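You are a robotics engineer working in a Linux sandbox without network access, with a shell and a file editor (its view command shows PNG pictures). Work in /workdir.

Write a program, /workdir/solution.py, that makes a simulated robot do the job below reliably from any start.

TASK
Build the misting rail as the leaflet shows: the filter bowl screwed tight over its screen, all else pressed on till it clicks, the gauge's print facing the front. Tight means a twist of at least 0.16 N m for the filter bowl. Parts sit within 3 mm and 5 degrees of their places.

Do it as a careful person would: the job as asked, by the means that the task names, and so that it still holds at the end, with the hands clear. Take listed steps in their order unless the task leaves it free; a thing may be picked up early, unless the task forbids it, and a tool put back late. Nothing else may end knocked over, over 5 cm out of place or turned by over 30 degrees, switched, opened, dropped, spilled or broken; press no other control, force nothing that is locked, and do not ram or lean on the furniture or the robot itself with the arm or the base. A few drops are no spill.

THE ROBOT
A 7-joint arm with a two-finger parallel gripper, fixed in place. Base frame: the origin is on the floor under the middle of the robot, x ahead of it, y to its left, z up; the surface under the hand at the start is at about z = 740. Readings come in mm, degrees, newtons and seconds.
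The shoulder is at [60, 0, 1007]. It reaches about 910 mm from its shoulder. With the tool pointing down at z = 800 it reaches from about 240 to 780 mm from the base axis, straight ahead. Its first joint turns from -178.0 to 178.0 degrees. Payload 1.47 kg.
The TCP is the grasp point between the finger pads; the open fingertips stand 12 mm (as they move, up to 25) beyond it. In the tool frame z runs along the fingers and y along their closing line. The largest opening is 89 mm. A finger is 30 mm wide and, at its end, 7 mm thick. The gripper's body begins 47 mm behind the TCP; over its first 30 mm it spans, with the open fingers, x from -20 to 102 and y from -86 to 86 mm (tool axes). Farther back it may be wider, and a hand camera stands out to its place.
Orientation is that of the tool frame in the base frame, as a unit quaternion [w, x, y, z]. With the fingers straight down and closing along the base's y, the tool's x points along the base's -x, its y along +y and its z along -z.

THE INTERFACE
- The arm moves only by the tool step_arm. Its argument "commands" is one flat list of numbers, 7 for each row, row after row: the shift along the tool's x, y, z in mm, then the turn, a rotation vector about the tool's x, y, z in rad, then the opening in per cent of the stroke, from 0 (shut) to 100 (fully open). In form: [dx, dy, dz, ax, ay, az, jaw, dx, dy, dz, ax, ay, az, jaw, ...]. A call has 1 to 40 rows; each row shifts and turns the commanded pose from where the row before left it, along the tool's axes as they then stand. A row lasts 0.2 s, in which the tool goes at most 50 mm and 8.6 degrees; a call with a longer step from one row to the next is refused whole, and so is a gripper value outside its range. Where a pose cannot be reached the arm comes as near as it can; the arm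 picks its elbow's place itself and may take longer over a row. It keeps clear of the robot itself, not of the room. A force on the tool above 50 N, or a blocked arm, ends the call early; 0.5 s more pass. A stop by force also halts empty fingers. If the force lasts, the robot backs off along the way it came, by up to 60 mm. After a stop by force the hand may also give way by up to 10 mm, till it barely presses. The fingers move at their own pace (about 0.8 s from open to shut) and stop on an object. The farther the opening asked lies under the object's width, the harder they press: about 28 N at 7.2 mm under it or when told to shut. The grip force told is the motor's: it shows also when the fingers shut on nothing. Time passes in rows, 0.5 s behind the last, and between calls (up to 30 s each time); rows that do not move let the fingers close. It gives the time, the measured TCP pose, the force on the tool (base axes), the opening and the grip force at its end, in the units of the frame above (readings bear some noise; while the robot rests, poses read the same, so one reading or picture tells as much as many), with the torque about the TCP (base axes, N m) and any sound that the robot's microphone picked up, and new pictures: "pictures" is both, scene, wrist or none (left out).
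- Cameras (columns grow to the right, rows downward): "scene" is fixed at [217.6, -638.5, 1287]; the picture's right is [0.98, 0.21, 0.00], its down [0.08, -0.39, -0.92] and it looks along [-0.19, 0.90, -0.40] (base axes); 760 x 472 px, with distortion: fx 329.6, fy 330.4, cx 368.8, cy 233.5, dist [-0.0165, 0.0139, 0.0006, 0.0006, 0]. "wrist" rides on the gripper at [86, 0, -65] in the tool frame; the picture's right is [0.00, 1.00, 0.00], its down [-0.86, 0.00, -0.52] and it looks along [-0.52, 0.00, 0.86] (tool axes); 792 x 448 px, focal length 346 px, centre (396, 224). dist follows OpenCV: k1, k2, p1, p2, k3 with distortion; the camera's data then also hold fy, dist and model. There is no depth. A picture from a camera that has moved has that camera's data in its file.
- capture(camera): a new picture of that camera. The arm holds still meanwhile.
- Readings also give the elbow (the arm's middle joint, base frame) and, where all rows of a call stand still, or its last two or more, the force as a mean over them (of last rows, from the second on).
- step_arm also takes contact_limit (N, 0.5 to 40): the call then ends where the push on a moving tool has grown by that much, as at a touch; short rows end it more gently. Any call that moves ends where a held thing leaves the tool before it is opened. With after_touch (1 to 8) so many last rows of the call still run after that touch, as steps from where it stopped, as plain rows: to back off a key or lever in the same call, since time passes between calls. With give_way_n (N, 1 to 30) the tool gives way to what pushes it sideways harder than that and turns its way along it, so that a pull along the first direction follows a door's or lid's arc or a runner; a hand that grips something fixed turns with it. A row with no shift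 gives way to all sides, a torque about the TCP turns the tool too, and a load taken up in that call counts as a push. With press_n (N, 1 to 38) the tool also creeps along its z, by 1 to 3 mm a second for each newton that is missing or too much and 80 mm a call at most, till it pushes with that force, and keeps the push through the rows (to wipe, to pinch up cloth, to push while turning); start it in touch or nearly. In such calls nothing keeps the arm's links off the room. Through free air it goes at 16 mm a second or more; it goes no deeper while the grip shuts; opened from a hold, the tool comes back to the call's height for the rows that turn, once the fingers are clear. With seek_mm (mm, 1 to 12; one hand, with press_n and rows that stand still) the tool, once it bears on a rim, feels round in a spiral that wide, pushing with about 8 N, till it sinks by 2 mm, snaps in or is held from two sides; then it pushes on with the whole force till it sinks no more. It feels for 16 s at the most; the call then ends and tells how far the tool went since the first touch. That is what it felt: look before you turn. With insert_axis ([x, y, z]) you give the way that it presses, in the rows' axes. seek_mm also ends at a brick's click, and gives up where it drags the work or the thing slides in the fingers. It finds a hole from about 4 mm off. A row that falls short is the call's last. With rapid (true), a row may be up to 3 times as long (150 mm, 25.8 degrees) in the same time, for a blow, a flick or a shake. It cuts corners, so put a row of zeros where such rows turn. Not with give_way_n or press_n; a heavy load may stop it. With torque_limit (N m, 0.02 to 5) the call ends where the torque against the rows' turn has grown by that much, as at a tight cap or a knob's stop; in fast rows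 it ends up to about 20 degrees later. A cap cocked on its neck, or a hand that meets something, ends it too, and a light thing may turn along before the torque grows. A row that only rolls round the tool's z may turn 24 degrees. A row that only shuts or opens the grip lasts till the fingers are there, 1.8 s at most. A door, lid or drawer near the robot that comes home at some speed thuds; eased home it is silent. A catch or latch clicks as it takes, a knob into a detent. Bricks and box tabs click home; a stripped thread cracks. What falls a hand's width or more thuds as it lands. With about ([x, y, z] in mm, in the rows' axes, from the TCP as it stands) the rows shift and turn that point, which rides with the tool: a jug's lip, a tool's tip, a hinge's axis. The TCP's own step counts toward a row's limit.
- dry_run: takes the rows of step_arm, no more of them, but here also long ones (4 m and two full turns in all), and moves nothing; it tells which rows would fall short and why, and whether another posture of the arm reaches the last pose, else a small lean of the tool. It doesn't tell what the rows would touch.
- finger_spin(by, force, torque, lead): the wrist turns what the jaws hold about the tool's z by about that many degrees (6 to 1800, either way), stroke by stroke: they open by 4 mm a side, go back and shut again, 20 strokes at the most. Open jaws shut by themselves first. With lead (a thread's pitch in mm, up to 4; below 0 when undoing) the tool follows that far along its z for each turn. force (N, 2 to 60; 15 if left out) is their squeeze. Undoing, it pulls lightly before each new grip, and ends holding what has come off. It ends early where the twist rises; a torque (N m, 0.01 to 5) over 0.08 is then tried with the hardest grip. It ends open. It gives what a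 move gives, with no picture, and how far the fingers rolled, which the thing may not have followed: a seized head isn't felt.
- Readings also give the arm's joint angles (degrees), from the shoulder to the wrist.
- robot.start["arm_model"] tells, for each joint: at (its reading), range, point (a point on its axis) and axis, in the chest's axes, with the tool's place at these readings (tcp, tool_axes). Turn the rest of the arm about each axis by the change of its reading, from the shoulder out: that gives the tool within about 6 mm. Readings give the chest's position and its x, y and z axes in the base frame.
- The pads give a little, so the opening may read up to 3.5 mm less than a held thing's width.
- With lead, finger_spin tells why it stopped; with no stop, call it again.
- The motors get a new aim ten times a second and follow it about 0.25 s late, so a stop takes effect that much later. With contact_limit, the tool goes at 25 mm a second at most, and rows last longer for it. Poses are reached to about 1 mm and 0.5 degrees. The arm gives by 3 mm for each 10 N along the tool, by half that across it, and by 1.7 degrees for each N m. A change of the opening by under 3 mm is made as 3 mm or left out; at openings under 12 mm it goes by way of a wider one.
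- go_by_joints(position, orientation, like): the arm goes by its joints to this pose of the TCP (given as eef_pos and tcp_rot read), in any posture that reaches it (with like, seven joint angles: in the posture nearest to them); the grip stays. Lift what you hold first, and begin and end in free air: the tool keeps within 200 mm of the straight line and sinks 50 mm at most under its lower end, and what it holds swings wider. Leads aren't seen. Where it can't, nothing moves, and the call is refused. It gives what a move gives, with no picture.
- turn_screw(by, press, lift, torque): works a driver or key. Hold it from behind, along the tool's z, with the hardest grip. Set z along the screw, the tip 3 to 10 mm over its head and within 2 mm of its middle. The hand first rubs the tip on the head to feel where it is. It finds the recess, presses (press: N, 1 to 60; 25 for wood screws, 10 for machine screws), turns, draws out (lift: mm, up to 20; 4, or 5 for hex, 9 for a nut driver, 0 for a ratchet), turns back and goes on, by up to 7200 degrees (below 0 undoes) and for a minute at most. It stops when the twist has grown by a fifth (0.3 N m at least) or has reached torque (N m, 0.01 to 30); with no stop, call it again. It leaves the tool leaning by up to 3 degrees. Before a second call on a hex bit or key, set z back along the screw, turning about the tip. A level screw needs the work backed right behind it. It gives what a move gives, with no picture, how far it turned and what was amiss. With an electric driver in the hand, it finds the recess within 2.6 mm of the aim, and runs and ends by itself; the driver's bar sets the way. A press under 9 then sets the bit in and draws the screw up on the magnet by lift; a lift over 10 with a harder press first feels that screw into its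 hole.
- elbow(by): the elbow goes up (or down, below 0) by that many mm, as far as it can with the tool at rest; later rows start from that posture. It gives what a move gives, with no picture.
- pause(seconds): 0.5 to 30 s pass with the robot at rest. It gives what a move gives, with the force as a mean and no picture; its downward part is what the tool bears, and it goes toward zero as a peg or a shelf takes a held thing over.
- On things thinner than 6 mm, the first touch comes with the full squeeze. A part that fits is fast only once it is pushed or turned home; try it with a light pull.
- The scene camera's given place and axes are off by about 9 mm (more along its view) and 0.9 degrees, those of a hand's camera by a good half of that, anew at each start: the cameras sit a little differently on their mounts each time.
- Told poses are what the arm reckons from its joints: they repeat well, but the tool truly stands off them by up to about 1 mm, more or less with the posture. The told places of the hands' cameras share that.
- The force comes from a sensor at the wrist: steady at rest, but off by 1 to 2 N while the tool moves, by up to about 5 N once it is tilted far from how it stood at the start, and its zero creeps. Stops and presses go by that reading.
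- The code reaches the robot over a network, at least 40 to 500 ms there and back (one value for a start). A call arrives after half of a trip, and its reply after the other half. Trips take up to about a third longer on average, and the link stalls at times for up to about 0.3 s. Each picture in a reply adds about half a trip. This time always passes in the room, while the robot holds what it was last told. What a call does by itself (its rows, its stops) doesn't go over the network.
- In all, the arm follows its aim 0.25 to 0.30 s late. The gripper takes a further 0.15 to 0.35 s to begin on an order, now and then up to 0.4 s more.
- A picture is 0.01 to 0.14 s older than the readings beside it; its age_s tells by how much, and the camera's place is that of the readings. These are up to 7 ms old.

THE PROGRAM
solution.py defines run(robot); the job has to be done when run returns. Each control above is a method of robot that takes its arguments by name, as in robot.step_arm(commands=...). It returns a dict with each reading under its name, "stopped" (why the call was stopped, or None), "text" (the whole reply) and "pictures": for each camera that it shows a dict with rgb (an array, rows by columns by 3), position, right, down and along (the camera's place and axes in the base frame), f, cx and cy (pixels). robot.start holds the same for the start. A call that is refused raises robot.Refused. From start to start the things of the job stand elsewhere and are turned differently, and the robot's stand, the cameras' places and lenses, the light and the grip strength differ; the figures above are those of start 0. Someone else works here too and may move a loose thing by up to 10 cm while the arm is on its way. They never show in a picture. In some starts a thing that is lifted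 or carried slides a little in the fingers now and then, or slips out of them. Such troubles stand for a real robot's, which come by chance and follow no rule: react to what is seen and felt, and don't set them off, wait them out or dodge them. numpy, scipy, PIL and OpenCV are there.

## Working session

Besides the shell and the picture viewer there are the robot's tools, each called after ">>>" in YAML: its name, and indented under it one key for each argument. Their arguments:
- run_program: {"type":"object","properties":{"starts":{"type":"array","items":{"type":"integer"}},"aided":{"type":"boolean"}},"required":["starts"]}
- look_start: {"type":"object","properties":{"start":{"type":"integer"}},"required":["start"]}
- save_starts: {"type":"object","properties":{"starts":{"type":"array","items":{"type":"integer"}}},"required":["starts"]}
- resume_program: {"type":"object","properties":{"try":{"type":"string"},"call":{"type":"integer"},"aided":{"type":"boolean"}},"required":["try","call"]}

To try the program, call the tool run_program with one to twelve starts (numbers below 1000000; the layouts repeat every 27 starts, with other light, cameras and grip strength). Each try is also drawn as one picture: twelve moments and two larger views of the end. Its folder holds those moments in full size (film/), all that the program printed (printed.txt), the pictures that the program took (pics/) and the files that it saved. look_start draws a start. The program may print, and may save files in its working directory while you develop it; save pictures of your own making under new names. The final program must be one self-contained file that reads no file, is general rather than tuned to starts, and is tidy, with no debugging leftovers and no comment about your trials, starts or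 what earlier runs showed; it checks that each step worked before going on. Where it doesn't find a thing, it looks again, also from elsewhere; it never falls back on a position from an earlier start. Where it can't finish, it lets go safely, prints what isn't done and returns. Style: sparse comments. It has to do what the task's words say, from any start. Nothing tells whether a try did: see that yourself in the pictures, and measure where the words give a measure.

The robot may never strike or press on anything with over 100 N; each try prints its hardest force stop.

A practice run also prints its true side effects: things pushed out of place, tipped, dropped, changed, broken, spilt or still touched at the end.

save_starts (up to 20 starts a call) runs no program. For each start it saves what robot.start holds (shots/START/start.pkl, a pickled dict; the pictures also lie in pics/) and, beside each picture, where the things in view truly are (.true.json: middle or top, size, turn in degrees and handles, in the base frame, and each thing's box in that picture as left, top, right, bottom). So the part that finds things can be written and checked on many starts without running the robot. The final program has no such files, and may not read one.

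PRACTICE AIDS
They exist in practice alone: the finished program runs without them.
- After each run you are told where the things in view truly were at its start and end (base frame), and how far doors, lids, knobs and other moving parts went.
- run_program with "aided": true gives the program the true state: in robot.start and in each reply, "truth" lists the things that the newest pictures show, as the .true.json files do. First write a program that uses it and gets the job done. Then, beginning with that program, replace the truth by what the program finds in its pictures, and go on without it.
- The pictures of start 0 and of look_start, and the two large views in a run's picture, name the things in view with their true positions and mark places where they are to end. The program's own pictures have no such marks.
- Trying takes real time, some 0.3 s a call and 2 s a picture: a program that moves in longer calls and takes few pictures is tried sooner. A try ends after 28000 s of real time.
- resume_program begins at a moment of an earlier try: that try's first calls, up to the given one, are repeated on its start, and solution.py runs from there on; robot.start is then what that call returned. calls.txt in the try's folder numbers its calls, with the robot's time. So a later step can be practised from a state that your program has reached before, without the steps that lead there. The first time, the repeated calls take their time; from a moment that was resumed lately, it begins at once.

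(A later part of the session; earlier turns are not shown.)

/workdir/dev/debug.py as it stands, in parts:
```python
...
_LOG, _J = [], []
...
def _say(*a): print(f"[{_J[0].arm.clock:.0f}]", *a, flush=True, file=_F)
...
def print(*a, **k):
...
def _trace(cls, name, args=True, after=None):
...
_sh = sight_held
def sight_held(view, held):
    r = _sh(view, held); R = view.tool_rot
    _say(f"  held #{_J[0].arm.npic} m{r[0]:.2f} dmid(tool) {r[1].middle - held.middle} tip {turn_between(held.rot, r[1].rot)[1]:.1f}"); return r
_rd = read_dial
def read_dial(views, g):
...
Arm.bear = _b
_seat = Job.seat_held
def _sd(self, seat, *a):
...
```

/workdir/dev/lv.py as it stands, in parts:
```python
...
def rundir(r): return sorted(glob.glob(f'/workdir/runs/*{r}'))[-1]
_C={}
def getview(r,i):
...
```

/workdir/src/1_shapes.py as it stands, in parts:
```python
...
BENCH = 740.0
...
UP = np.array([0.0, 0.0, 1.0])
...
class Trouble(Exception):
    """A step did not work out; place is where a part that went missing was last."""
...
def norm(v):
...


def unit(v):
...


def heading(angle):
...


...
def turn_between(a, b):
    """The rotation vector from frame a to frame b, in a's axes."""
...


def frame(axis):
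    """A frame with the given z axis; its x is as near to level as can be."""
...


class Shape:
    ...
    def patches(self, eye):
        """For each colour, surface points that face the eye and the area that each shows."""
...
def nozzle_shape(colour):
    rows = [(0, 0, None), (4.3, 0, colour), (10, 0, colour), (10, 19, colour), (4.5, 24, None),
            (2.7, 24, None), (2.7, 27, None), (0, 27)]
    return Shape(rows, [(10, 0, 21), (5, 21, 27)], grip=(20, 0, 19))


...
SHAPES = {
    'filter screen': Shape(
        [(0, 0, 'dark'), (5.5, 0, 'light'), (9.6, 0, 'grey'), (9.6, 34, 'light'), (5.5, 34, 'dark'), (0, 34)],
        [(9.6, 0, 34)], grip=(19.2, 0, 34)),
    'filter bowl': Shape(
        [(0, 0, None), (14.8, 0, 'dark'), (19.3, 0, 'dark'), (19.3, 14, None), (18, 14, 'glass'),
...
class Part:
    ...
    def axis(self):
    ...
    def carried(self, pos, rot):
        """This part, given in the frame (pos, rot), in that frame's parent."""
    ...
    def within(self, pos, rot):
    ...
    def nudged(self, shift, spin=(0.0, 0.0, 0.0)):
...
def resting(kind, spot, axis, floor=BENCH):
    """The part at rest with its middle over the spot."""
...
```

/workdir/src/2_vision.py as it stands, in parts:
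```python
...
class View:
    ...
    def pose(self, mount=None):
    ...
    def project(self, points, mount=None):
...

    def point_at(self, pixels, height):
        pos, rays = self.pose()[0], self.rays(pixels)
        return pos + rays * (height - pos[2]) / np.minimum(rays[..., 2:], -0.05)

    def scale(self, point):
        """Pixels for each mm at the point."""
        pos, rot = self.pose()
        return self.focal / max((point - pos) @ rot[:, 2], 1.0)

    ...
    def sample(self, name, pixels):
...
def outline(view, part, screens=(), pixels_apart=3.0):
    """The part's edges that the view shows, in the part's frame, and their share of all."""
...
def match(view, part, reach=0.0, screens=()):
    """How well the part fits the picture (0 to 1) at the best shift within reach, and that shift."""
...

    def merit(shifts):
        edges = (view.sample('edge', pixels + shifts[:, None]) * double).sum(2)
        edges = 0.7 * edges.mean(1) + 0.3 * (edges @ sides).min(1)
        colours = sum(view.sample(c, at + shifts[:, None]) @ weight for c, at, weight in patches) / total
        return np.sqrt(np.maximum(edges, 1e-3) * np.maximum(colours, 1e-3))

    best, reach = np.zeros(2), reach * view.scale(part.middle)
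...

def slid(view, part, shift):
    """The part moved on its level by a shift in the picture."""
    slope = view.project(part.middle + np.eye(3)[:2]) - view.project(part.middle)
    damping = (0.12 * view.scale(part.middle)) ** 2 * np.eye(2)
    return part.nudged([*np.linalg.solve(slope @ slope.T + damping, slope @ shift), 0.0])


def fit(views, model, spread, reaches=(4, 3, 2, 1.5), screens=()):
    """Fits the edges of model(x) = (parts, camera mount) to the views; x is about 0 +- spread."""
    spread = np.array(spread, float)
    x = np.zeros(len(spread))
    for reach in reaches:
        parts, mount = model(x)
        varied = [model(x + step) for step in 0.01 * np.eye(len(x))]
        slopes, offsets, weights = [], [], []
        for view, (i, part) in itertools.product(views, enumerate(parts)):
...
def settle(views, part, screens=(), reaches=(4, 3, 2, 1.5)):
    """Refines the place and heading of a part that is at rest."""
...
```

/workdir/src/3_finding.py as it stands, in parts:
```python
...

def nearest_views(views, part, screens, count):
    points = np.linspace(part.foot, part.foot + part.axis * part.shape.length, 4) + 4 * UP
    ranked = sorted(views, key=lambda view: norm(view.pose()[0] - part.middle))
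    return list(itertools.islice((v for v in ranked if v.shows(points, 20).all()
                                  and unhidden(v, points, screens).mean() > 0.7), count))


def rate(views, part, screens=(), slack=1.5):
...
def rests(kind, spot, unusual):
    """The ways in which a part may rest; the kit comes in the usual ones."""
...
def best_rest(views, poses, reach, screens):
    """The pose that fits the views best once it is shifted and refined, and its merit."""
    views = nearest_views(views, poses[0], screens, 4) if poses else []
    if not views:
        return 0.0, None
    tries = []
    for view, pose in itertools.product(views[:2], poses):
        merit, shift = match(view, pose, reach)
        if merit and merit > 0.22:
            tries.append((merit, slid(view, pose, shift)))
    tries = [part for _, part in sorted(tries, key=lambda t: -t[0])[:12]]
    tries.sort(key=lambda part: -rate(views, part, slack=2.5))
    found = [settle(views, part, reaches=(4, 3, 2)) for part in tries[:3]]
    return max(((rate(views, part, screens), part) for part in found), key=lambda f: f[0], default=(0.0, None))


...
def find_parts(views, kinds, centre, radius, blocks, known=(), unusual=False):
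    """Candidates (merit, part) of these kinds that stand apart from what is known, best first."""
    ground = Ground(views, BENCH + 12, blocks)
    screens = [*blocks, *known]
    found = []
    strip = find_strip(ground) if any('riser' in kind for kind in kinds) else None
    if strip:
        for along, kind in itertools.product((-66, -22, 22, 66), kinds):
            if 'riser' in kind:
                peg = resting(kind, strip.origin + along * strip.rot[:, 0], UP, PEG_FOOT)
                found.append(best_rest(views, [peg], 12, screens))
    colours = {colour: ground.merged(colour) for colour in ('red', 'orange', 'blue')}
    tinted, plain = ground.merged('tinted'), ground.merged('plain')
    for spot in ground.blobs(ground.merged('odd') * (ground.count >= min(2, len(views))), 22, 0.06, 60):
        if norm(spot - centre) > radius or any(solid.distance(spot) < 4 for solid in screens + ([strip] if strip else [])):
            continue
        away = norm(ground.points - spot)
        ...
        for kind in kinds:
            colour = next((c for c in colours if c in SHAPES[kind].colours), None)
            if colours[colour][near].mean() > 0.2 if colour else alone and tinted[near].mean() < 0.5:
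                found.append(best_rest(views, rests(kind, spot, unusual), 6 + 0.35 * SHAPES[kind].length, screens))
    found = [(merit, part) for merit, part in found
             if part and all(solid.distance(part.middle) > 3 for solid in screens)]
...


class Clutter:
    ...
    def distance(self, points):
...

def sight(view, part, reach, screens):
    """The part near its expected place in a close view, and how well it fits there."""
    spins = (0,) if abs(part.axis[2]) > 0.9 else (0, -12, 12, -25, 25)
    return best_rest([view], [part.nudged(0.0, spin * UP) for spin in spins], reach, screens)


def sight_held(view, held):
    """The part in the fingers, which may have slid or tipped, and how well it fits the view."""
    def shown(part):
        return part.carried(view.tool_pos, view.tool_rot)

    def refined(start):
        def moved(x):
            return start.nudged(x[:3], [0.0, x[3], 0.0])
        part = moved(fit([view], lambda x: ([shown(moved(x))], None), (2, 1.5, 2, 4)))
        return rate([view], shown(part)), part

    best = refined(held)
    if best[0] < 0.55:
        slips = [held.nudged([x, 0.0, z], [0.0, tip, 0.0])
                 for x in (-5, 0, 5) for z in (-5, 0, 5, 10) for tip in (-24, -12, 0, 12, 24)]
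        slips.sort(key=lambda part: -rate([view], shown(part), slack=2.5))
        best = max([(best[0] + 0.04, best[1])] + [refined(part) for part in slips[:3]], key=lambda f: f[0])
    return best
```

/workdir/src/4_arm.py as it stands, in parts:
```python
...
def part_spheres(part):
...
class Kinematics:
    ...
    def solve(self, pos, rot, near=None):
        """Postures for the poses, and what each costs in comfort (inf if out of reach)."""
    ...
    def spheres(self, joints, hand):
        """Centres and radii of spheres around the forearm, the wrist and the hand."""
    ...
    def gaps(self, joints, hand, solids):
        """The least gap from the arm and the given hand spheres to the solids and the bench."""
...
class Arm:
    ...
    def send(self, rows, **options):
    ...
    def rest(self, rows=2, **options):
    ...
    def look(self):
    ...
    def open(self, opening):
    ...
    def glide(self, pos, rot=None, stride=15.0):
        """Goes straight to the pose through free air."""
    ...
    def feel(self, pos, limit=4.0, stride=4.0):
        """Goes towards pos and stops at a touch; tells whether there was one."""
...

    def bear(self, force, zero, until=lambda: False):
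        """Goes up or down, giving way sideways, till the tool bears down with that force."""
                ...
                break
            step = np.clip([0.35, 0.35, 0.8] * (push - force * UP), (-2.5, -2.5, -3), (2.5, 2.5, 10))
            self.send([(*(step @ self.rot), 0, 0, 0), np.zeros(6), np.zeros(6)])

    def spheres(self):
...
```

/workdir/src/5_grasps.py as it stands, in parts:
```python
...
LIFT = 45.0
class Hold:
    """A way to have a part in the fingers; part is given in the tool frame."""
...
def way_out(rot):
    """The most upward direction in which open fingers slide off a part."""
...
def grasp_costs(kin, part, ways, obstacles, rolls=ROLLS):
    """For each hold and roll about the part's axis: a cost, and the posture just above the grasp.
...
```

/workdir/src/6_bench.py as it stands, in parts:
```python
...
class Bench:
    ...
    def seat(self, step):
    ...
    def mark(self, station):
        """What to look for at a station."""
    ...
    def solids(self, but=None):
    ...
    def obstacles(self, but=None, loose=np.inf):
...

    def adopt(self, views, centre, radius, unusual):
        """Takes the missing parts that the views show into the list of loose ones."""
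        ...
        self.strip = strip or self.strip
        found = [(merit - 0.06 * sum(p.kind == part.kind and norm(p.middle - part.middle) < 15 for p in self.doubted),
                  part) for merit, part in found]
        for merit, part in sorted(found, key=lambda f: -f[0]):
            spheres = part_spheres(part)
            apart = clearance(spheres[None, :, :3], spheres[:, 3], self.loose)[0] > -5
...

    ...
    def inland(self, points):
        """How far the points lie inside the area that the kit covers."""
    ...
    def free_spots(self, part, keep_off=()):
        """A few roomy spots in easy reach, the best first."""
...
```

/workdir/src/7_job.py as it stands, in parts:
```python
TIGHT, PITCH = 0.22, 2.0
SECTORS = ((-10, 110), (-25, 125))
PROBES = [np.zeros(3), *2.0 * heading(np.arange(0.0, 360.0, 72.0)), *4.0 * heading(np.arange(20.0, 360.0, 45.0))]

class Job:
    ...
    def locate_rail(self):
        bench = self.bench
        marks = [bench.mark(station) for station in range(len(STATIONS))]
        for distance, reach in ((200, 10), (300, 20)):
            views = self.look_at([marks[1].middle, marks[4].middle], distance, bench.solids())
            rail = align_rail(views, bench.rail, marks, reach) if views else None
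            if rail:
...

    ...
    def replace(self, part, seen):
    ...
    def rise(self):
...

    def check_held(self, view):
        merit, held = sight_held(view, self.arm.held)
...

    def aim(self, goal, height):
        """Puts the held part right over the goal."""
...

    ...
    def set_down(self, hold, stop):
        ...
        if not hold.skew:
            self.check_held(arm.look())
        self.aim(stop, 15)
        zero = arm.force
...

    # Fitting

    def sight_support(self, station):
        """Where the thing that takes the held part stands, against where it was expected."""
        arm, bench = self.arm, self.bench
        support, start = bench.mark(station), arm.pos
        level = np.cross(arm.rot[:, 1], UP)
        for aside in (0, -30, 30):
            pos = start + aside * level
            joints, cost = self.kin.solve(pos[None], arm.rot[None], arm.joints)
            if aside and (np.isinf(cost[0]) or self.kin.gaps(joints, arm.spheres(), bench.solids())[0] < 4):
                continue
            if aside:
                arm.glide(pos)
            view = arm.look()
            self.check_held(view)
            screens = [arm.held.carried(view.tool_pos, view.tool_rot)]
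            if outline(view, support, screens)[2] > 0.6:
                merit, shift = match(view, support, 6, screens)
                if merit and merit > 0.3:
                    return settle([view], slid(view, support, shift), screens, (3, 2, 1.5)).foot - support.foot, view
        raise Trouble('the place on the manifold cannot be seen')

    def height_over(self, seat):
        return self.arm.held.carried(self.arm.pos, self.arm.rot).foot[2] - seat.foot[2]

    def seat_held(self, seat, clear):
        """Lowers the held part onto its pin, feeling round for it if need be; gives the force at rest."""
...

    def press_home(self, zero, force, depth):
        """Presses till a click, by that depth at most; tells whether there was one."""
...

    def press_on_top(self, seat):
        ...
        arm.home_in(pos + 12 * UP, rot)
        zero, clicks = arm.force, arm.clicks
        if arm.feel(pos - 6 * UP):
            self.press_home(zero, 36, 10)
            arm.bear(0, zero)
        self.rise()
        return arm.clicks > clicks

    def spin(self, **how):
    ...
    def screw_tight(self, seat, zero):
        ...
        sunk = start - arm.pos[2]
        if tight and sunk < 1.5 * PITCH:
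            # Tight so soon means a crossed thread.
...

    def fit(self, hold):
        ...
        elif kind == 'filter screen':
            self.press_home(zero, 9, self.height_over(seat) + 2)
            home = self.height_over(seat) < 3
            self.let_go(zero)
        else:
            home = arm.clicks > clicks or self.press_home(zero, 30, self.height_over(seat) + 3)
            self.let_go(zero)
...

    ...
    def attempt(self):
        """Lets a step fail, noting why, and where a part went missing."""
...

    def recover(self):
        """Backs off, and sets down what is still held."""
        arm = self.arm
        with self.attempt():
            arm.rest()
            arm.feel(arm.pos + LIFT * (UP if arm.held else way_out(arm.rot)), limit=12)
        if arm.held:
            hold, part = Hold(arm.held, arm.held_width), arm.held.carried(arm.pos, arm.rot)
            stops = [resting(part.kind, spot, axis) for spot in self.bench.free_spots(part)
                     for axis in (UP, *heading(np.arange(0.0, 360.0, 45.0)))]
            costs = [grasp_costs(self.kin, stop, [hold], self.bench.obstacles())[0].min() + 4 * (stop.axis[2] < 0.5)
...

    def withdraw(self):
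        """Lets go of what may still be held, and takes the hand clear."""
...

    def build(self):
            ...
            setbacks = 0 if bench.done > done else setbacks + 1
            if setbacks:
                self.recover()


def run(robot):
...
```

View /workdir/pics/m.png

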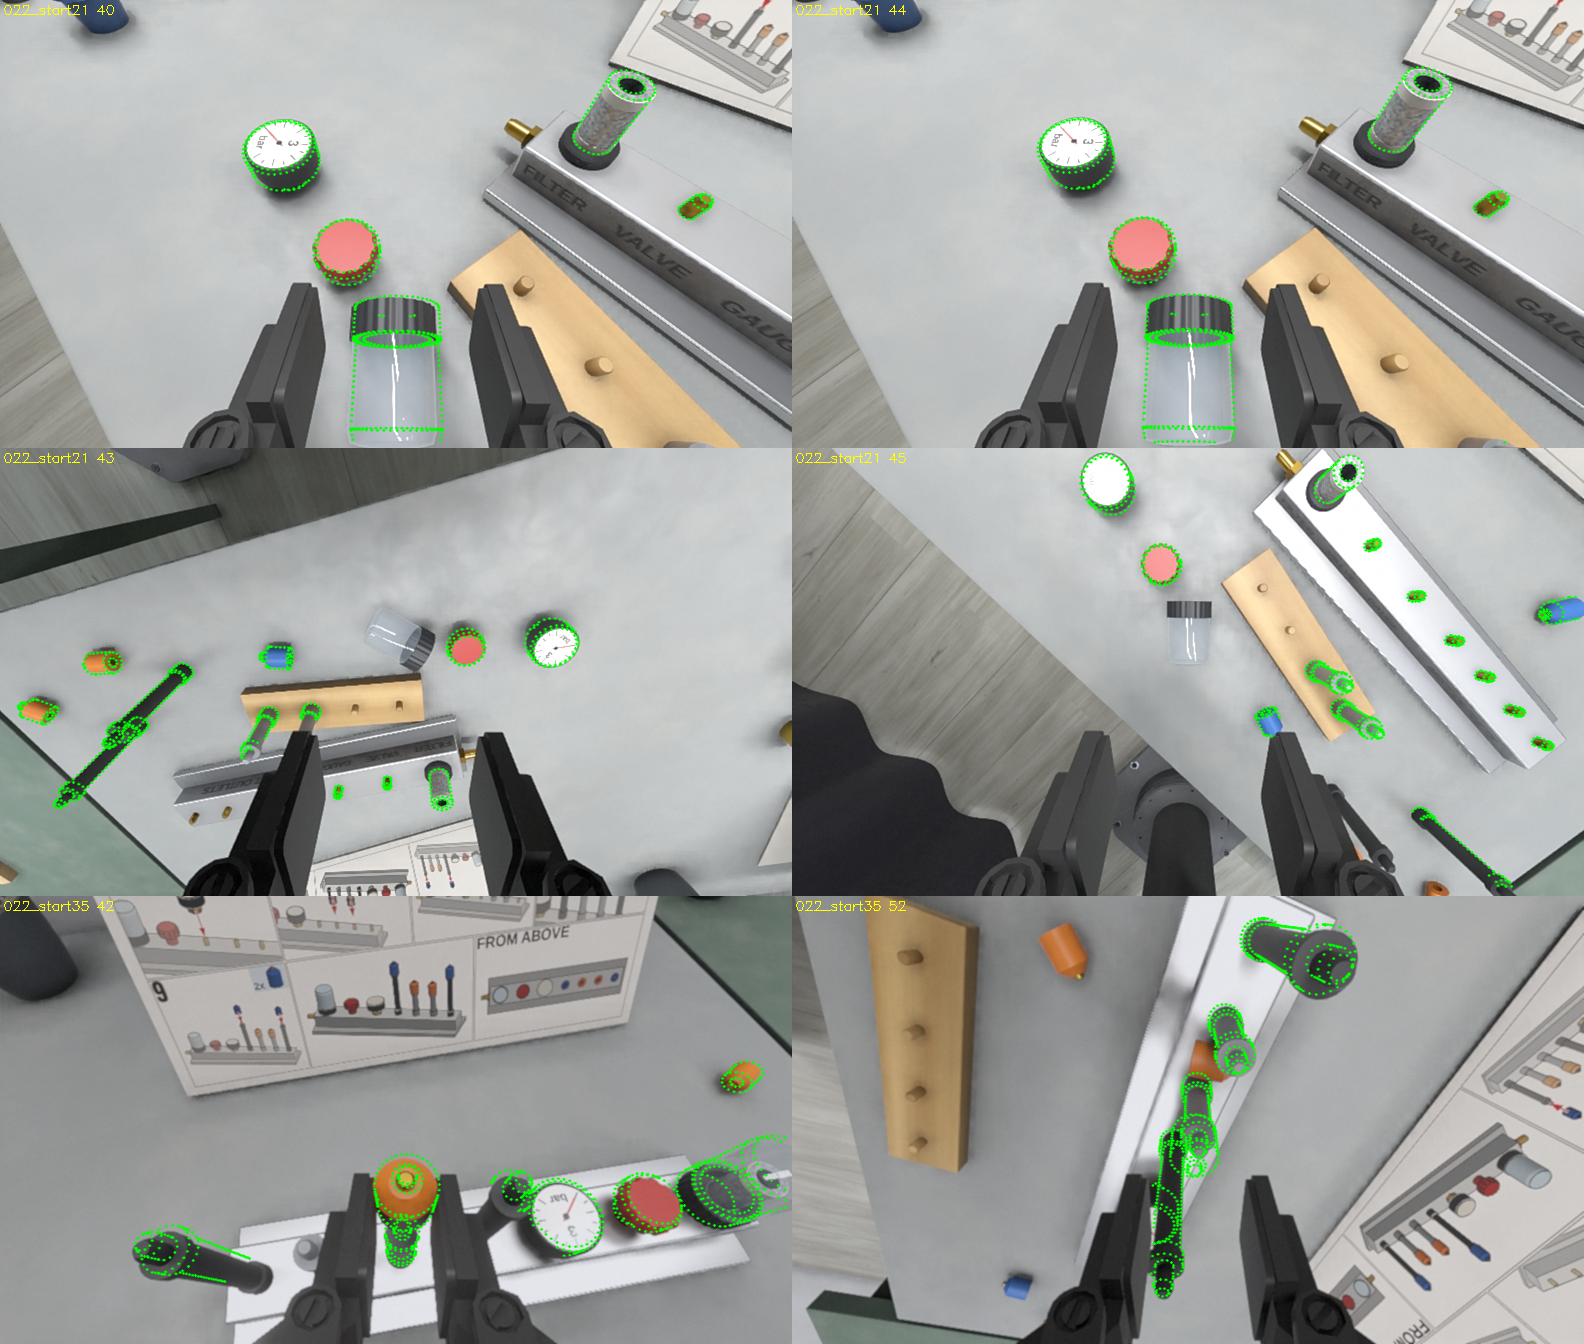

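```bash
cd /workdir && python - <<'E'
def sub(p, old, new):
    s=open(p).read(); assert s.count(old)==1, (p, old, s.count(old)); open(p,'w').write(s.replace(old,new))
def between(p, a, b, new):
    s=open(p).read(); i=s.index(a); j=s.index(b,i) if b else len(s); open(p,'w').write(s[:i]+new+s[j:])

p='src/2_vision.py'
between(p,"    def point_at(self","    def scale(self","")
between(p,"def slid(view","def fit(views",'''def slid(view, part, shift, ways=np.eye(3)[:2]):
    """The part moved by a shift in the picture; it goes along two ways, by default on its level."""
    slope = view.project(part.middle + ways) - view.project(part.middle)
    damping = (0.12 * view.scale(part.middle)) ** 2 * np.eye(2)
    return part.nudged(np.linalg.solve(slope @ slope.T + damping, slope @ shift) @ ways)


''')

p='src/3_finding.py'
sub(p,'''    views = nearest_views(views, poses[0], screens, 4) if poses else []
    if not views:
        return 0.0, None
''','')
sub(p,"found.append(best_rest(views, [peg], 12, screens))","found.append(best_rest(nearest_views(views, peg, screens), [peg], 12, screens))")
sub(p,'''            if colours[colour][near].mean() > 0.2 if colour else alone and tinted[near].mean() < 0.5:
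                found.append(best_rest(views, rests(kind, spot, unusual), 6 + 0.35 * SHAPES[kind].length, screens))
''','''            likely = colours[colour][near].mean() > 0.2 if colour else alone and tinted[near].mean() < 0.5
            poses = rests(kind, spot, unusual) if likely else []
            if poses:
                nearest = nearest_views(views, poses[0], screens)
                found.append(best_rest(nearest, poses, 6 + 0.35 * SHAPES[kind].length, screens))
''')
sub(p,"def nearest_views(views, part, screens, count):","def nearest_views(views, part, screens, count=4):")
between(p,"def sight(view",None,'''def sight(view, part, reach, screens):
    """The part near its expected place in a close view, and how well it fits there."""
    spins = (0,) if abs(part.axis[2]) > 0.9 else (0, -12, 12, -25, 25, 180, 168, 192)
    return best_rest([view], [part.nudged(0.0, spin * UP) for spin in spins], reach, screens)


def sight_held(view, held):
    """The part in the fingers, given and told in the tool frame.

    A picture tells little along the line of sight, so the part is only moved across it
    unless it has plainly slid or tipped.
    """
    part, closing = held.carried(view.tool_pos, view.tool_rot), view.tool_rot[:, 1]
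    ray = unit(part.middle - view.pose()[0])
    ways = np.array([closing, np.cross(closing, ray), ray])

    def refined(start, spread):
        def moved(x):
            return start.nudged(x[:3] @ ways, x[3] * closing)
        return moved(fit([view], lambda x: ([moved(x)], None), spread, (2.5, 2, 1.5)))

    def worth(guess):
        change = np.abs([*ways @ (guess.middle - part.middle), norm(turn_between(part.rot, guess.rot))])
        return rate([view], guess) - change @ [0.02, 0.005, 0.008, 0.004]

    def shifted(start, reach):
        return slid(view, start, match(view, start, reach)[1], ways[:2])

    steady = refined(shifted(part, 2), (1, 1, 1e-3, 1e-3))
    slips = [shifted(part.nudged(depth * ray, tip * closing), 10)
             for depth in (-4, 0, 4, 8) for tip in (-36, -24, -12, 0, 12, 24, 36)]
    slipped = max((refined(guess, (1, 1, 1, 2)) for guess in sorted(slips, key=worth)[-3:]), key=worth)
    best = slipped if worth(slipped) > worth(steady) + 0.05 else steady
    return (best if rate([view], best) > 0.33 else part).within(view.tool_pos, view.tool_rot)
''')

p='src/4_arm.py'
sub(p,'''    def bear(self, force''','''    def nudge(self, shift):
        self.send([(*(shift @ self.rot), 0, 0, 0), np.zeros(6), np.zeros(6)])

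    def hemmed_in(self, way, zero):
        """Whether something stops the tool within a few mm when it goes that way."""
        for steps in range(1, 4):
            self.nudge(1.2 * way)
            stopped = (zero - self.force) @ way > 2.5
            if stopped:
                break
        self.nudge(-1.2 * steps * way)
        return stopped

    def bear(self, force''')
sub(p,'''            step = np.clip([0.35, 0.35, 0.8] * (push - force * UP), (-2.5, -2.5, -3), (2.5, 2.5, 10))
            self.send([(*(step @ self.rot), 0, 0, 0), np.zeros(6), np.zeros(6)])
''','''            self.nudge(np.clip([0.35, 0.35, 0.8] * (push - force * UP), (-2.5, -2.5, -3), (2.5, 2.5, 10)))
''')

p='src/6_bench.py'
between(p,"        found = [(merit - 0.06","            spheres = part_spheres(part)",'''        for merit, part in sorted(((merit - self.doubt(part), part) for merit, part in found), key=lambda f: -f[0]):
''')
sub(p,'''    def adopt(self''','''    def doubt(self, part):
        """What speaks against a find: it was in vain before, was there all along, or lies far from the kit."""
        doubt = 0.06 * sum(p.kind == part.kind and norm(p.middle - part.middle) < 15 for p in self.doubted)
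        if self.clutter:
            doubt += 0.08 * (self.clutter.distance(part.middle) < 2) + max(-self.inland(part.middle) - 120, 0) / 1000
        return doubt

    def adopt(self''')

p='src/7_job.py'
sub(p,"PROBES = [np.zeros(3), *2.0 * heading(np.arange(0.0, 360.0, 72.0)), *4.0 * heading(np.arange(20.0, 360.0, 45.0))]",
'''# Where to feel for a pin: across the fingers' closing line, and along it.
PROBES = ((0, 0), (2.5, 0), (-2.5, 0), (0, 2.2), (0, -2.2), (5, 0), (-5, 0),
          (2.5, 2.2), (-2.5, -2.2), (2.5, -2.2), (-2.5, 2.2), (7.5, 0), (-7.5, 0))''')
between(p,"    def check_held(self","    def aim(self",'''    def check_held(self):
        view = self.arm.look()
        self.arm.held = sight_held(view, self.arm.held)
        return view

''')
sub(p,"            self.check_held(arm.look())\n","            self.check_held()\n")
between(p,"    def sight_support(self","    def height_over",'''    def sight_support(self, station):
        """Where the thing that takes the held part stands, against where it was expected."""
        arm, bench = self.arm, self.bench
        support, start, offsets = bench.mark(station), arm.pos, []
        for aside in (0, -30, 30):
            pos = start + aside * np.cross(arm.rot[:, 1], UP)
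            joints, cost = self.kin.solve(pos[None], arm.rot[None], arm.joints)
            if aside and (np.isinf(cost[0]) or self.kin.gaps(joints, arm.spheres(), bench.solids())[0] < 4):
                continue
            if aside:
                arm.glide(pos)
            view = self.check_held()
            screens = [arm.held.carried(view.tool_pos, view.tool_rot)]
            merit, shift = match(view, support, 6, screens)
            if outline(view, support, screens)[2] > 0.6 and merit and merit > 0.3:
                offset = settle([view], slid(view, support, shift), screens, (3, 2, 1.5)).foot - support.foot
                # A large offset counts only once a second view bears it out.
                if any(norm(offset - other) < 1.5 for other in [0.0, *offsets]):
                    return offset, view
                offsets.append(offset)
        if not offsets:
            raise Trouble('the place on the manifold cannot be seen')
        return np.zeros(3), view

''')
between(p,"    def seat_held(self","    def press_home",'''    def caught(self, zero):
        """Whether the held part is on a pin, which keeps it from going to either side."""
        self.arm.bear(0, zero)
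        return all(self.arm.hemmed_in(side * self.arm.rot[:, 1], zero) for side in (1, -1))

    def seat_held(self, seat, clear):
        """Lowers the held part onto its pin, feeling round for it if need be; gives the force at rest."""
        arm = self.arm
        for across, along in PROBES:
            self.aim(seat.nudged(np.cross(arm.rot[:, 1], UP) * across + arm.rot[:, 1] * along), clear)
            zero = arm.force
            arm.feel(arm.pos - (clear + 6) * UP, limit=3)
            arm.bear(5, zero, lambda: self.height_over(seat) < -7)
            height = self.height_over(seat)
            if height < -7:
                break
            if -3 < height < 4.5 or self.caught(zero):
                return zero
            arm.glide(arm.pos + (clear - height) * UP)
        raise Trouble(f'the {seat.kind} does not go onto its place')

''')
sub(p,'''        zero, clicks = arm.force, arm.clicks
        if arm.feel(pos - 6 * UP):
            self.press_home(zero, 36, 10)
            arm.bear(0, zero)
        self.rise()
        return arm.clicks > clicks
''','''        zero, clicks = arm.force, arm.clicks
        if arm.feel(pos - 6 * UP):
            self.press_home(zero, 36, 10)
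            arm.nudge(15 * UP)
        self.rise()
        return arm.clicks > clicks
''')
sub(p,'''            self.press_home(zero, 9, self.height_over(seat) + 2)
            home = self.height_over(seat) < 3
''','''            self.press_home(zero, 9, self.height_over(seat) + 4)
            home = self.height_over(seat) < 7
''')
sub(p,"self.press_home(zero, 30, self.height_over(seat) + 3)","self.press_home(zero, 30, max(self.height_over(seat), 2) + 4)")
sub(p,"if tight and sunk < 1.5 * PITCH:","if tight and sunk < PITCH:")
between(p,"    def recover(self","    def withdraw",'''    def back_off(self):
        self.arm.rest()
        self.arm.feel(self.arm.pos + LIFT * (UP if self.arm.held else way_out(self.arm.rot)), limit=12)

''')
sub(p,'''    # Fitting
''','''    def put_back(self):
        """Sets down a part that is still held after a setback, from a little above if the fingers are in the way."""
        arm, bench = self.arm, self.bench
        hold, part = Hold(arm.held, arm.held_width), arm.held.carried(arm.pos, arm.rot)
        axes = (UP, *heading(np.arange(0.0, 360.0, 45.0)))
        for drop in (0, 4, 10, 20):
            stops = [resting(part.kind, spot, axis, BENCH + drop) for spot in bench.free_spots(part) for axis in axes]
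            costs = [grasp_costs(self.kin, stop, [hold], bench.obstacles())[0].min() + 4 * (stop.axis[2] < 0.5)
                     for stop in stops]
            if np.isfinite(min(costs, default=np.inf)):
                return self.set_down(hold, stops[np.argmin(costs)])
        raise Trouble(f'there is nowhere to set the {part.kind} down')

    # Fitting
''')
sub(p,'''        bench = self.bench
        if self.rail_in_doubt:
''','''        bench = self.bench
        if self.arm.held:
            self.put_back()
        if self.rail_in_doubt:
''')
sub(p,'''            if setbacks:
                self.recover()
''','''            if setbacks:
                with self.attempt():
                    self.back_off()
''')
sub(p,'''        with self.attempt():
            if arm.held:
                zero = arm.force
''','''        with self.attempt():
            if arm.held:
                self.put_back()
        with self.attempt():
            if arm.held:
                zero = arm.force
''')

p='dev/debug.py'
between(p,"    r = _sh(view, held)","_rd = read_dial",'''    r = _sh(view, held)
    _say(f"  held #{_J[0].arm.npic} m{rate([view], r.carried(view.tool_pos, view.tool_rot)):.2f} dmid(tool) {r.middle - held.middle} tip {Hold(r, 0).lean - Hold(held, 0).lean:.1f}"); return r
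''')
sub(p,"_seat = Job.seat_held",'''_trace(Job, 'caught', False, after=lambda j, *a: f"z {j.arm.held.carried(j.arm.pos, j.arm.rot).foot[2]:.1f}"); _trace(Job, 'put_back')
_seat = Job.seat_held''')
E
cat > /tmp/q11.py <<'E'
exec(open('/workdir/dev/lv.py').read().split("if __name__")[0])
import re
rng=np.random.default_rng(0)
for r in ('022_start35','022_start21'):
    for l in open(rundir(r)+'/log.txt'):
        m=re.search(r'TRUTH #(\d+) (.*) d\(tool\) \[(.*)\] dz .* tilt (\d+) \(thought (\d+)',l)
        if not m or abs(int(m[4])-int(m[5]))>3 or int(m[1]) in (46,27,28): continue
        v=getview(r,int(m[1])); d=np.array(m[3].split(),float); t=time.time()
        h=sight_held(v,v.held); t=time.time()-t; out=f"{r[-2:]} {m[1]} {m[2][:12]:12} lean {Hold(v.held,0).lean:4.0f} prior err {-d} est err {(h.middle-v.held.middle-d).round(1)} tip {Hold(h,0).lean-Hold(v.held,0).lean:.0f} {t:.1f}s |"
        down=-UP@v.tool_rot
        for sl,tp in ((3,0),(7,0),(3,12)):
            g=sight_held(v,v.held.nudged(-sl*down,[0,tp,0])); e=g.foot-v.held.foot-d
            out+=f" [{e@np.cross([0,1,0],-down):4.1f} {-e@down:4.1f} {Hold(g,0).lean-Hold(v.held,0).lean:3.0f}]"
        print(out)
v=getview('022_start35',45); a=min((p for p in v.loose if 'nozzle' in p.kind),key=lambda p:norm(p.middle-v.tool_pos)); m,s=sight(v,a,14,[]); print(m,s.axis,a.axis)
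for i in (41,56,58,47):
    v=getview('022_start35',i); a=min((p for p in v.loose if 'nozzle' in p.kind),key=lambda p:norm(p.middle-v.tool_pos)); m,s=sight(v,a,14,[]); print(i,m,s.axis,a.axis, best_rest([v],[s.nudged(0,180*UP)],14,[])[0])
v=getview('022_start21',40); a=[p for p in v.loose if 'bowl' in p.kind][0]; m,s=sight(v,a,14,[]); print(m,s.middle-a.middle, best_rest([v],[s.nudged(0,180*UP)],14,[])[0])
E
python /tmp/q11.py
```

```text
35 20 filter scree lean    0 prior err [-1.3  0.1 -0.1] est err [-1.4  1.1 -0.2] tip -0 0.4s | [-0.2  1.3  -0] [ 0.3  0.6  -0] [-2.3  3.4 -12]
35 22 filter bowl  lean  105 prior err [-0.4 -0.1 -0.3] est err [-1.   0.9 -1. ] tip -0 0.5s | [ 2.2 -0.8  -1] [ 2.3 -1.0  -1] [ 2.2 -0.8  -1]
35 24 filter bowl  lean   60 prior err [-1.5 -0.2 -0.9] est err [-1.6  0.3 -1. ] tip -0 0.5s | [ 1.5 -1.0  -0] [ 1.5 -1.0  -0] [ 1.5 -1.0  -0]
35 26 filter bowl  lean    0 prior err [0.9 0.5 0.9] est err [ 0.1 -0.2  0. ] tip 0 0.4s | [-1.3  1.6  -0] [-1.2  5.7  -0] [-6.3  2.9 -12]
35 32 pressure gau lean    0 prior err [-0.9 -0.3  0.4] est err [-0.9 -0.7  0.4] tip 0 0.3s | [-0.6  1.0  -0] [ 0.9 -0.1   1] [ 0.1  0.5   0]
35 34 short riser  lean   -0 prior err [ 0.3 -0.2  0.2] est err [ 0.  -0.7 -0. ] tip -0 0.4s | [-1.4  1.8   0] [-0.3  0.4   0] [ 0.4 -1.2  -1]
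35 36 short riser  lean  -15 prior err [ 0.3  0.1 -0.1] est err [ 0.  -0.2 -0.3] tip -0 0.5s | [-1.4  1.3   0] [-0.4  0.2  -1] [ 0.3 -0.6  -2]
35 38 long riser   lean    0 prior err [-0.1  0.8  0.8] est err [-0.5  1.4  0.5] tip -0 0.4s | [-1.3  1.1   0] [-0.0 -0.3  -0] [ 0.6 -1.9  -1]
35 40 long riser   lean   -0 prior err [-0.8  0.7  0.5] est err [-1.1  1.4  0.3] tip -0 0.4s | [-0.8  1.3   0] [ 1.8 -2.6  -1] [ 0.4  0.4   0]
35 42 orange nozzl lean   60 prior err [ 0.7  0.1 -1.3] est err [ 0.8 -0.5 -1.2] tip -11 0.3s | [-2.3  0.5 -11] [-2.3  0.3 -12] [-1.6  4.4 -12]
35 57 orange nozzl lean  -90 prior err [-0.9 -0.3  0.6] est err [-1.4 -1.2  0. ] tip -0 0.3s | [ 0.0  1.4   0] [ 1.5 -0.1  -1] [ 0.0  3.8 -12]
35 59 orange nozzl lean   60 prior err [ 0.7  0.5 -1. ] est err [ 0.8  0.  -1.1] tip -11 0.3s | [-2.4  0.3 -11] [-2.4  0.1 -12] [-1.7  4.2 -12]
21 26 filter scree lean   30 prior err [-0.9  1.  -0.3] est err [-0.7  0.6 -0.1] tip 0 0.4s | [-0.3  2.5  -0] [ 6.3  3.6  12] [ 6.5  3.5  12]
21 32 filter scree lean    0 prior err [ 0.8  0.4 -0.1] est err [ 0.5  0.1 -0.5] tip 0 0.4s | [-2.1  1.6   0] [-0.7  0.1  -0] [ 0.7 -0.5   0]
21 34 long riser   lean    0 prior err [0.3 0.3 0.6] est err [ 0.2 -0.   0.5] tip -0 0.4s | [ 0.1 -1.8  -1] [ 0.7 -2.9  -0] [ 0.1 -1.8  -1]
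21 36 long riser   lean   -0 prior err [ 0.6 -0.4 -0.1] est err [ 0.5 -0.5 -0.2] tip -0 0.4s | [-1.7  2.2   0] [ 0.1 -1.7  -1] [-0.1 -1.1  -1]
21 39 filter bowl  lean -105 prior err [ 0.6 -0.2 -0.9] est err [ 0.9 -0.8 -0.6] tip 0 0.4s | [-1.9  1.4  -0] [-0.8  0.2   0] [-1.4  0.5  -0]
0.6658492047066376 [-0.91 -0.41  0.  ] [0.91 0.41 0.  ]
41 0.6038996913012403 [0.21 0.98 0.  ] [0.2  0.98 0.  ] 0.5475144718368865
56 0.6355203563640693 [0.77 0.64 0.  ] [0.78 0.63 0.  ] 0.4616683271399985
58 0.5781693395850062 [-0.71  0.7   0.  ] [-0.71  0.71  0.  ] 0.5272624092770097
47 0.5570085693626883 [ 0. -1.  0.] [0. 1. 0.] 0.4234435432822259
0.4858276039034184 [-1.66  1.06  0.  ] 0.14576286745060785
```

```bash
cd /workdir && python - <<'E'
def sub(p, old, new):
    s=open(p).read(); assert s.count(old)==1, (p, old, s.count(old)); open(p,'w').write(s.replace(old,new))
sub('src/1_shapes.py',"""    rows = [(0, 0, None), (4.3, 0, colour), (10, 0, colour), (10, 19, colour), (4.5, 24, None),
            (2.7, 24, None), (2.7, 27, None), (0, 27)]""","""    rows = [(0, 0, None), (4.3, 0, colour), (10, 0, colour), (10, 19, colour), (4.8, 24, None),
            (2.7, 24, 'brass'), (2.7, 27, 'brass'), (0, 27)]""")
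sub('src/1_shapes.py',"""        [(0, 0, 'dark'), (5.5, 0, 'light'), (9.6, 0, 'grey'), (9.6, 34, 'light'), (5.5, 34, 'dark'), (0, 34)],""","""        [(0, 0, 'dark'), (5.5, 0, 'light'), (9.6, 0, 'grey'), (9.6, 34, 'light'), (5.5, 34, 'dark'), (0, 34)],""")
sub('src/3_finding.py',"change @ [0.02, 0.005, 0.008, 0.004]","change @ [0.02, 0.005, 0.008, 0.25 / part.shape.length]")
E
python /tmp/q11.py | grep -v "riser\|bowl"; cat dev/t3.py
```

```text
35 20 filter scree lean    0 prior err [-1.3  0.1 -0.1] est err [-1.4  1.1 -0.2] tip -0 0.3s | [-0.2  1.3  -0] [ 0.3  0.6  -0] [-2.3  3.4 -12]
35 32 pressure gau lean    0 prior err [-0.9 -0.3  0.4] est err [-0.9 -0.7  0.4] tip 0 0.3s | [-0.6  1.0  -0] [ 0.9 -0.1   1] [ 0.1  0.5   0]
35 42 orange nozzl lean   60 prior err [ 0.7  0.1 -1.3] est err [-0.2 -0.5 -2.1] tip -0 0.3s | [ 2.8  3.6  -0] [ 1.1 -0.7  -1] [-1.6  4.4 -12]
35 57 orange nozzl lean  -90 prior err [-0.9 -0.3  0.6] est err [-1.4 -1.2  0. ] tip -0 0.3s | [ 0.0  1.4   0] [ 1.5 -0.1  -1] [ 0.0  3.8 -12]
35 59 orange nozzl lean   60 prior err [ 0.7  0.5 -1. ] est err [-0.3  0.1 -1.9] tip -0 0.3s | [ 2.7  3.4  -0] [ 2.1  2.3  -1] [-1.8  4.2 -12]
21 26 filter scree lean   30 prior err [-0.9  1.  -0.3] est err [-0.7  0.6 -0.1] tip 0 0.3s | [-0.3  2.5  -0] [-0.5  3.0  -0] [-6.9  2.9 -12]
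21 32 filter scree lean    0 prior err [ 0.8  0.4 -0.1] est err [ 0.5  0.1 -0.5] tip 0 0.3s | [-2.1  1.6   0] [-0.7  0.1  -0] [-4.3  3.5 -12]
0.6552168248830401 [-0.91 -0.42  0.  ] [0.91 0.41 0.  ]
41 0.5821964264086162 [0.21 0.98 0.  ] [0.2  0.98 0.  ] 0.5426247794416802
56 0.6420418050454697 [0.77 0.64 0.  ] [0.78 0.63 0.  ] 0.42329423522426646
58 0.5529634423306161 [-0.71  0.71  0.  ] [-0.71  0.71  0.  ] 0.5301021833596155
47 0.5570085693626883 [ 0. -1.  0.] [0. 1. 0.] 0.38020039329825245
0.4858276039034184 [-1.66  1.06  0.  ] 0.14576286745060785
exec(open('/workdir/dev/env.py').read())
KINDS=[k for k in SHAPES if SHAPES[k].grip]
def load2(s):
    L=pickle.load(open(f'/workdir/runs/017_start{s}/L.pkl','rb')); cam=Camera(); V=[View(o,cam) for o in L]; cam.balance(V[:13]); 
    T={}
    for o in L:
        for t in o['truth']: T[t['name']]=t
    return V,T
if __name__=='__main__':
  for s in map(int,sys.argv[1:]):
    t0=time.time(); V,T=load2(s); lf=find_leaflets(V[:13]); t1=time.time()
    rail=find_rail(V[:13],lf); t2=time.time(); tr=trail(s%27)
    t=T['misting rail leaflet']; R=turn(t['yaw']*UP); o=np.array([*t['centre'][:2],740.])-96*R[:,1]
    print("==",s,end="")
    if rail is None: continue
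    rail=align_rail(V[13:],rail,rail.stations,14,True); t3=time.time()

    F,strip=find_parts(V,KINDS,rail.origin,750,lf+[rail.plate,rail.body,rail.inlet]); t4=time.time()
    TP=[tpart(t) for t in TR[s%27] if t['name'] in SHAPES]; used=set(); out=[]
    for m,p in F:
        if m<.36: continue
        k=[i for i,q in enumerate(TP) if q.kind==p.kind and norm(q.middle-p.middle)<8]
        if k and k[0] in used: continue
        if k: used.add(k[0]); q=TP[k[0]]; out.append(f"{p.kind[:9]} {m:.2f} e{norm(q.middle-p.middle):.1f}/{np.degrees(np.arccos(np.clip(q.axis@p.axis,-1,1))):.0f}")
        elif not any(norm(TP[i].foot-p.foot)<25 or norm(TP[i].middle-p.middle)<25 for i in used): out.append(f"FALSE {p.kind} {m:.2f} {p.middle.round()}")
    print("  "," | ".join(o for i,o in enumerate(out) if i>8 or "FALSE" in o or "bo" in o),'MISSING',[q.kind for i,q in enumerate(TP) if i not in used],np.diff([t0,t1,t2,t3,t4]).round(1))
```

```bash
cd /workdir && cat > /tmp/q12.py <<'E'
exec(open('/workdir/dev/lv.py').read().split("if __name__")[0])
for r in ('022_start35','021_start21','021_start3','020_start3'):
    getview(r,0); L=_C[rundir(r)]
    for i,e in enumerate(L):
        if e['dev']['who'][-2]!='take': continue
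        v=getview(r,i); a=min(v.loose,key=lambda p:norm(p.middle-v.tool_pos))
        if 'nozzle' not in a.kind or a.axis[2]>.5: continue
        m,s=sight(v,a,14,[])
        if s is None: continue
        m2,s2=best_rest([v],[s.nudged(0,180*UP)],14,[])
        out=f"{r[-7:]} {i} {a.kind[:4]} {m:.2f} flipped {m2:.2f} cos {s.axis@unit(v.pose()[0]-s.middle):5.2f}"
        for q in (s,s2):
            if q is None: continue
            for c,sp,ar in q.shape.patches((v.pose()[0]-q.foot)@q.rot):
                px=v.project(q.foot+sp@q.rot.T)
                out+=f" | {c[:2]} {v.sample(c,px)@ar/ar.sum():.2f}"+(f" {np.median(v.sample('tone',px),0)}" if c=='brass' else '')
            out+=' ##'
        print(out)
E
python /tmp/q12.py
```

```text
start35 41 oran 0.58 flipped 0.54 cos  0.81 | or 0.72 | br 0.45 [-1.19  0.26 -0.99] ## | or 0.65 ##
start35 45 oran 0.66 flipped 0.47 cos -0.25 | or 0.91 | br 0.77 [-0.5   0.25 -0.5 ] ## | or 0.81 | br 0.25 [-0.19  0.    0.02] ##
start35 47 oran 0.56 flipped 0.38 cos -0.82 | or 0.45 ## | or 0.43 | br 0.06 [-1.51  0.62 -0.74] ##
start35 48 oran 0.65 flipped 0.45 cos -0.83 | or 0.58 ## | or 0.57 | br 0.06 [-1.41  0.62 -0.74] ##
start35 56 oran 0.64 flipped 0.42 cos -0.58 | or 0.67 | br 0.53 [-0.68  0.24 -0.1 ] ## | or 0.65 | br 0.26 [-0.77  0.01 -0.  ] ##
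start35 58 oran 0.55 flipped 0.53 cos  0.81 | or 0.70 | br 0.41 [-1.22  0.27 -1.  ] ## | or 0.63 ##
start21 63 oran 0.61 flipped 0.61 cos -0.72 | or 0.78 ## | or 0.84 | br 0.51 [-1.07  0.23 -0.94] ##
start21 65 oran 0.61 flipped 0.60 cos  0.55 | or 0.82 | br 0.63 [-0.96  0.23 -0.74] ## | or 0.80 | br 0.47 [-0.06  0.1  -0.04] ##
start21 67 blue 0.64 flipped 0.59 cos  0.70 | bl 0.86 | br 0.67 [-1.09  0.22 -0.81] ## | bl 0.79 ##
start21 69 blue 0.67 flipped 0.45 cos -0.58 | bl 0.75 | br 0.09 [-0.38 -0.07  0.22] ## | bl 0.72 | br 0.13 [-0.83 -0.02  0.02] ##
start21 89 blue 0.58 flipped 0.53 cos  0.70 | bl 0.86 | br 0.52 [-1.35  0.11 -0.74] ## | bl 0.78 ##
start21 97 blue 0.66 flipped 0.61 cos  0.70 | bl 0.85 | br 0.65 [-1.06  0.22 -0.79] ## | bl 0.79 ##
_start3 39 oran 0.62 flipped 0.52 cos  0.33 | or 0.86 | br 0.58 [-0.72  0.18 -0.45] ## | or 0.83 | br 0.25 [-0.8   0.01  0.  ] ##
_start3 41 oran 0.60 flipped 0.58 cos -0.69 | or 0.77 ## | or 0.82 | br 0.44 [-1.24  0.24 -0.93] ##
_start3 42 oran 0.57 flipped 0.55 cos  0.67 | or 0.76 | br 0.52 [-1.22  0.24 -0.87] ## | or 0.72 ##
_start3 44 oran 0.62 flipped 0.60 cos -0.69 | or 0.78 ## | or 0.81 | br 0.46 [-1.18  0.24 -0.89] ##
_start3 46 blue 0.61 flipped 0.54 cos  0.66 | bl 0.77 | br 0.64 [-1.2   0.23 -0.82] ## | bl 0.71 ##
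_start3 48 blue 0.57 flipped 0.45 cos  0.33 | bl 0.73 | br 0.65 [-0.92  0.15 -0.36] ## | bl 0.70 | br 0.23 [-0.87 -0.    0.  ] ##
_start3 50 blue 0.66 flipped 0.43 cos  0.66 | bl 0.88 | br 0.69 [-1.11  0.22 -0.78] ## | bl 0.73 ##
_start3 51 blue 0.62 flipped 0.57 cos  0.67 | bl 0.85 | br 0.69 [-1.16  0.21 -0.77] ## | bl 0.79 ##Traceback (most recent call last):
  File "/tmp/q12.py", line 3, in <module>
    getview(r,0); L=_C[rundir(r)]
    ~~~~~~~^^^^^
  File "<string>", line 6, in getview
FileNotFoundError: [Errno 2] No such file or directory: '/workdir/runs/020_start3/L.pkl'
```

```bash
cd /workdir && cat > dev/ed.py <<'E'
def sub(p, old, new):
    p='/workdir/'+p; s=open(p).read(); assert s.count(old)==1, (p, old, s.count(old)); open(p,'w').write(s.replace(old,new))
def between(p, a, b, new):
    p='/workdir/'+p; s=open(p).read(); i=s.index(a); j=s.index(b,i) if b else len(s); open(p,'w').write(s[:i]+new+s[j:])
S,V,F,A,G,B,J,D='src/1_shapes.py src/2_vision.py src/3_finding.py src/4_arm.py src/5_grasps.py src/6_bench.py src/7_job.py dev/debug.py'.split()
E
python - <<'E'
exec(open('/workdir/dev/ed.py').read())
sub(S,"(2.7, 24, 'brass'), (2.7, 27, 'brass'), (0, 27)]","(2.7, 24, None), (2.7, 27, None), (0, 27)]")
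sub(V,"""    'wood':""","""    'nozzle tip': ((-0.9, 0.22, -0.8), (1.2, 0.17, 0.45)),
    'wood':""")
sub(V,"""    def merit(shifts):
""","""    # A nozzle's ends look much alike but for its brass tip.
    tip = part.foot + (part.shape.length - 1) * part.axis
    pointed = 'nozzle' in part.kind and part.axis @ unit(view.pose()[0] - tip) > -0.3

    def merit(shifts):
""")
sub(V,"""        return np.sqrt(np.maximum(edges, 1e-3) * np.maximum(colours, 1e-3))
""","""        brass = 0.8 + 0.4 * view.sample('nozzle tip', view.project(tip) + shifts) if pointed else 1
        return np.sqrt(np.maximum(edges, 1e-3) * np.maximum(colours, 1e-3)) * brass
""")
E
sed -i "s/,'020_start3')/)/" /tmp/q12.py; python /tmp/q12.py | cut -c1-48 | paste - -; python /tmp/q11.py | grep nozz; ls -d runs/017_start* | tr '\n' ' '
```

```text
start35 41 oran 0.70 flipped 0.54 cos  0.81 | or	start35 45 oran 0.66 flipped 0.41 cos -0.25 | or
start35 47 oran 0.56 flipped 0.35 cos -0.82 | or	start35 48 oran 0.65 flipped 0.41 cos -0.83 | or
start35 56 oran 0.65 flipped 0.38 cos -0.58 | or	start35 58 oran 0.65 flipped 0.53 cos  0.81 | or
start21 63 oran 0.75 flipped 0.62 cos  0.70 | or	start21 65 oran 0.75 flipped 0.62 cos  0.55 | or
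start21 67 blue 0.77 flipped 0.59 cos  0.70 | bl	start21 69 blue 0.70 flipped 0.41 cos -0.58 | bl
start21 89 blue 0.65 flipped 0.53 cos  0.70 | bl	start21 97 blue 0.77 flipped 0.61 cos  0.70 | bl
_start3 39 oran 0.74 flipped 0.54 cos  0.33 | or	_start3 41 oran 0.73 flipped 0.59 cos  0.66 | or
_start3 42 oran 0.72 flipped 0.55 cos  0.67 | or	_start3 44 oran 0.72 flipped 0.62 cos  0.66 | or
_start3 46 blue 0.72 flipped 0.54 cos  0.66 | bl	_start3 48 blue 0.64 flipped 0.46 cos  0.33 | bl
_start3 50 blue 0.80 flipped 0.43 cos  0.66 | bl	_start3 51 blue 0.74 flipped 0.57 cos  0.67 | bl
35 42 orange nozzl lean   60 prior err [ 0.7  0.1 -1.3] est err [-0.2 -0.5 -2.1] tip -0 0.2s | [ 1.2 -0.5  -1] [ 1.1 -0.7  -1] [-1.6  4.4 -12]
35 57 orange nozzl lean  -90 prior err [-0.9 -0.3  0.6] est err [-1.4 -1.2  0. ] tip -0 0.2s | [ 0.0  1.4   0] [ 1.5 -0.1  -1] [ 0.0  3.8 -12]
35 59 orange nozzl lean   60 prior err [ 0.7  0.5 -1. ] est err [-0.3  0.1 -1.9] tip -0 0.2s | [ 2.7  3.4  -0] [ 1.9  2.3  -1] [-1.8  4.2 -12]
runs/017_start13 runs/017_start21 runs/017_start24 runs/017_start27 runs/017_start28 runs/017_start29 runs/017_start31 runs/017_start36 runs/017_start37 runs/017_start46 
```

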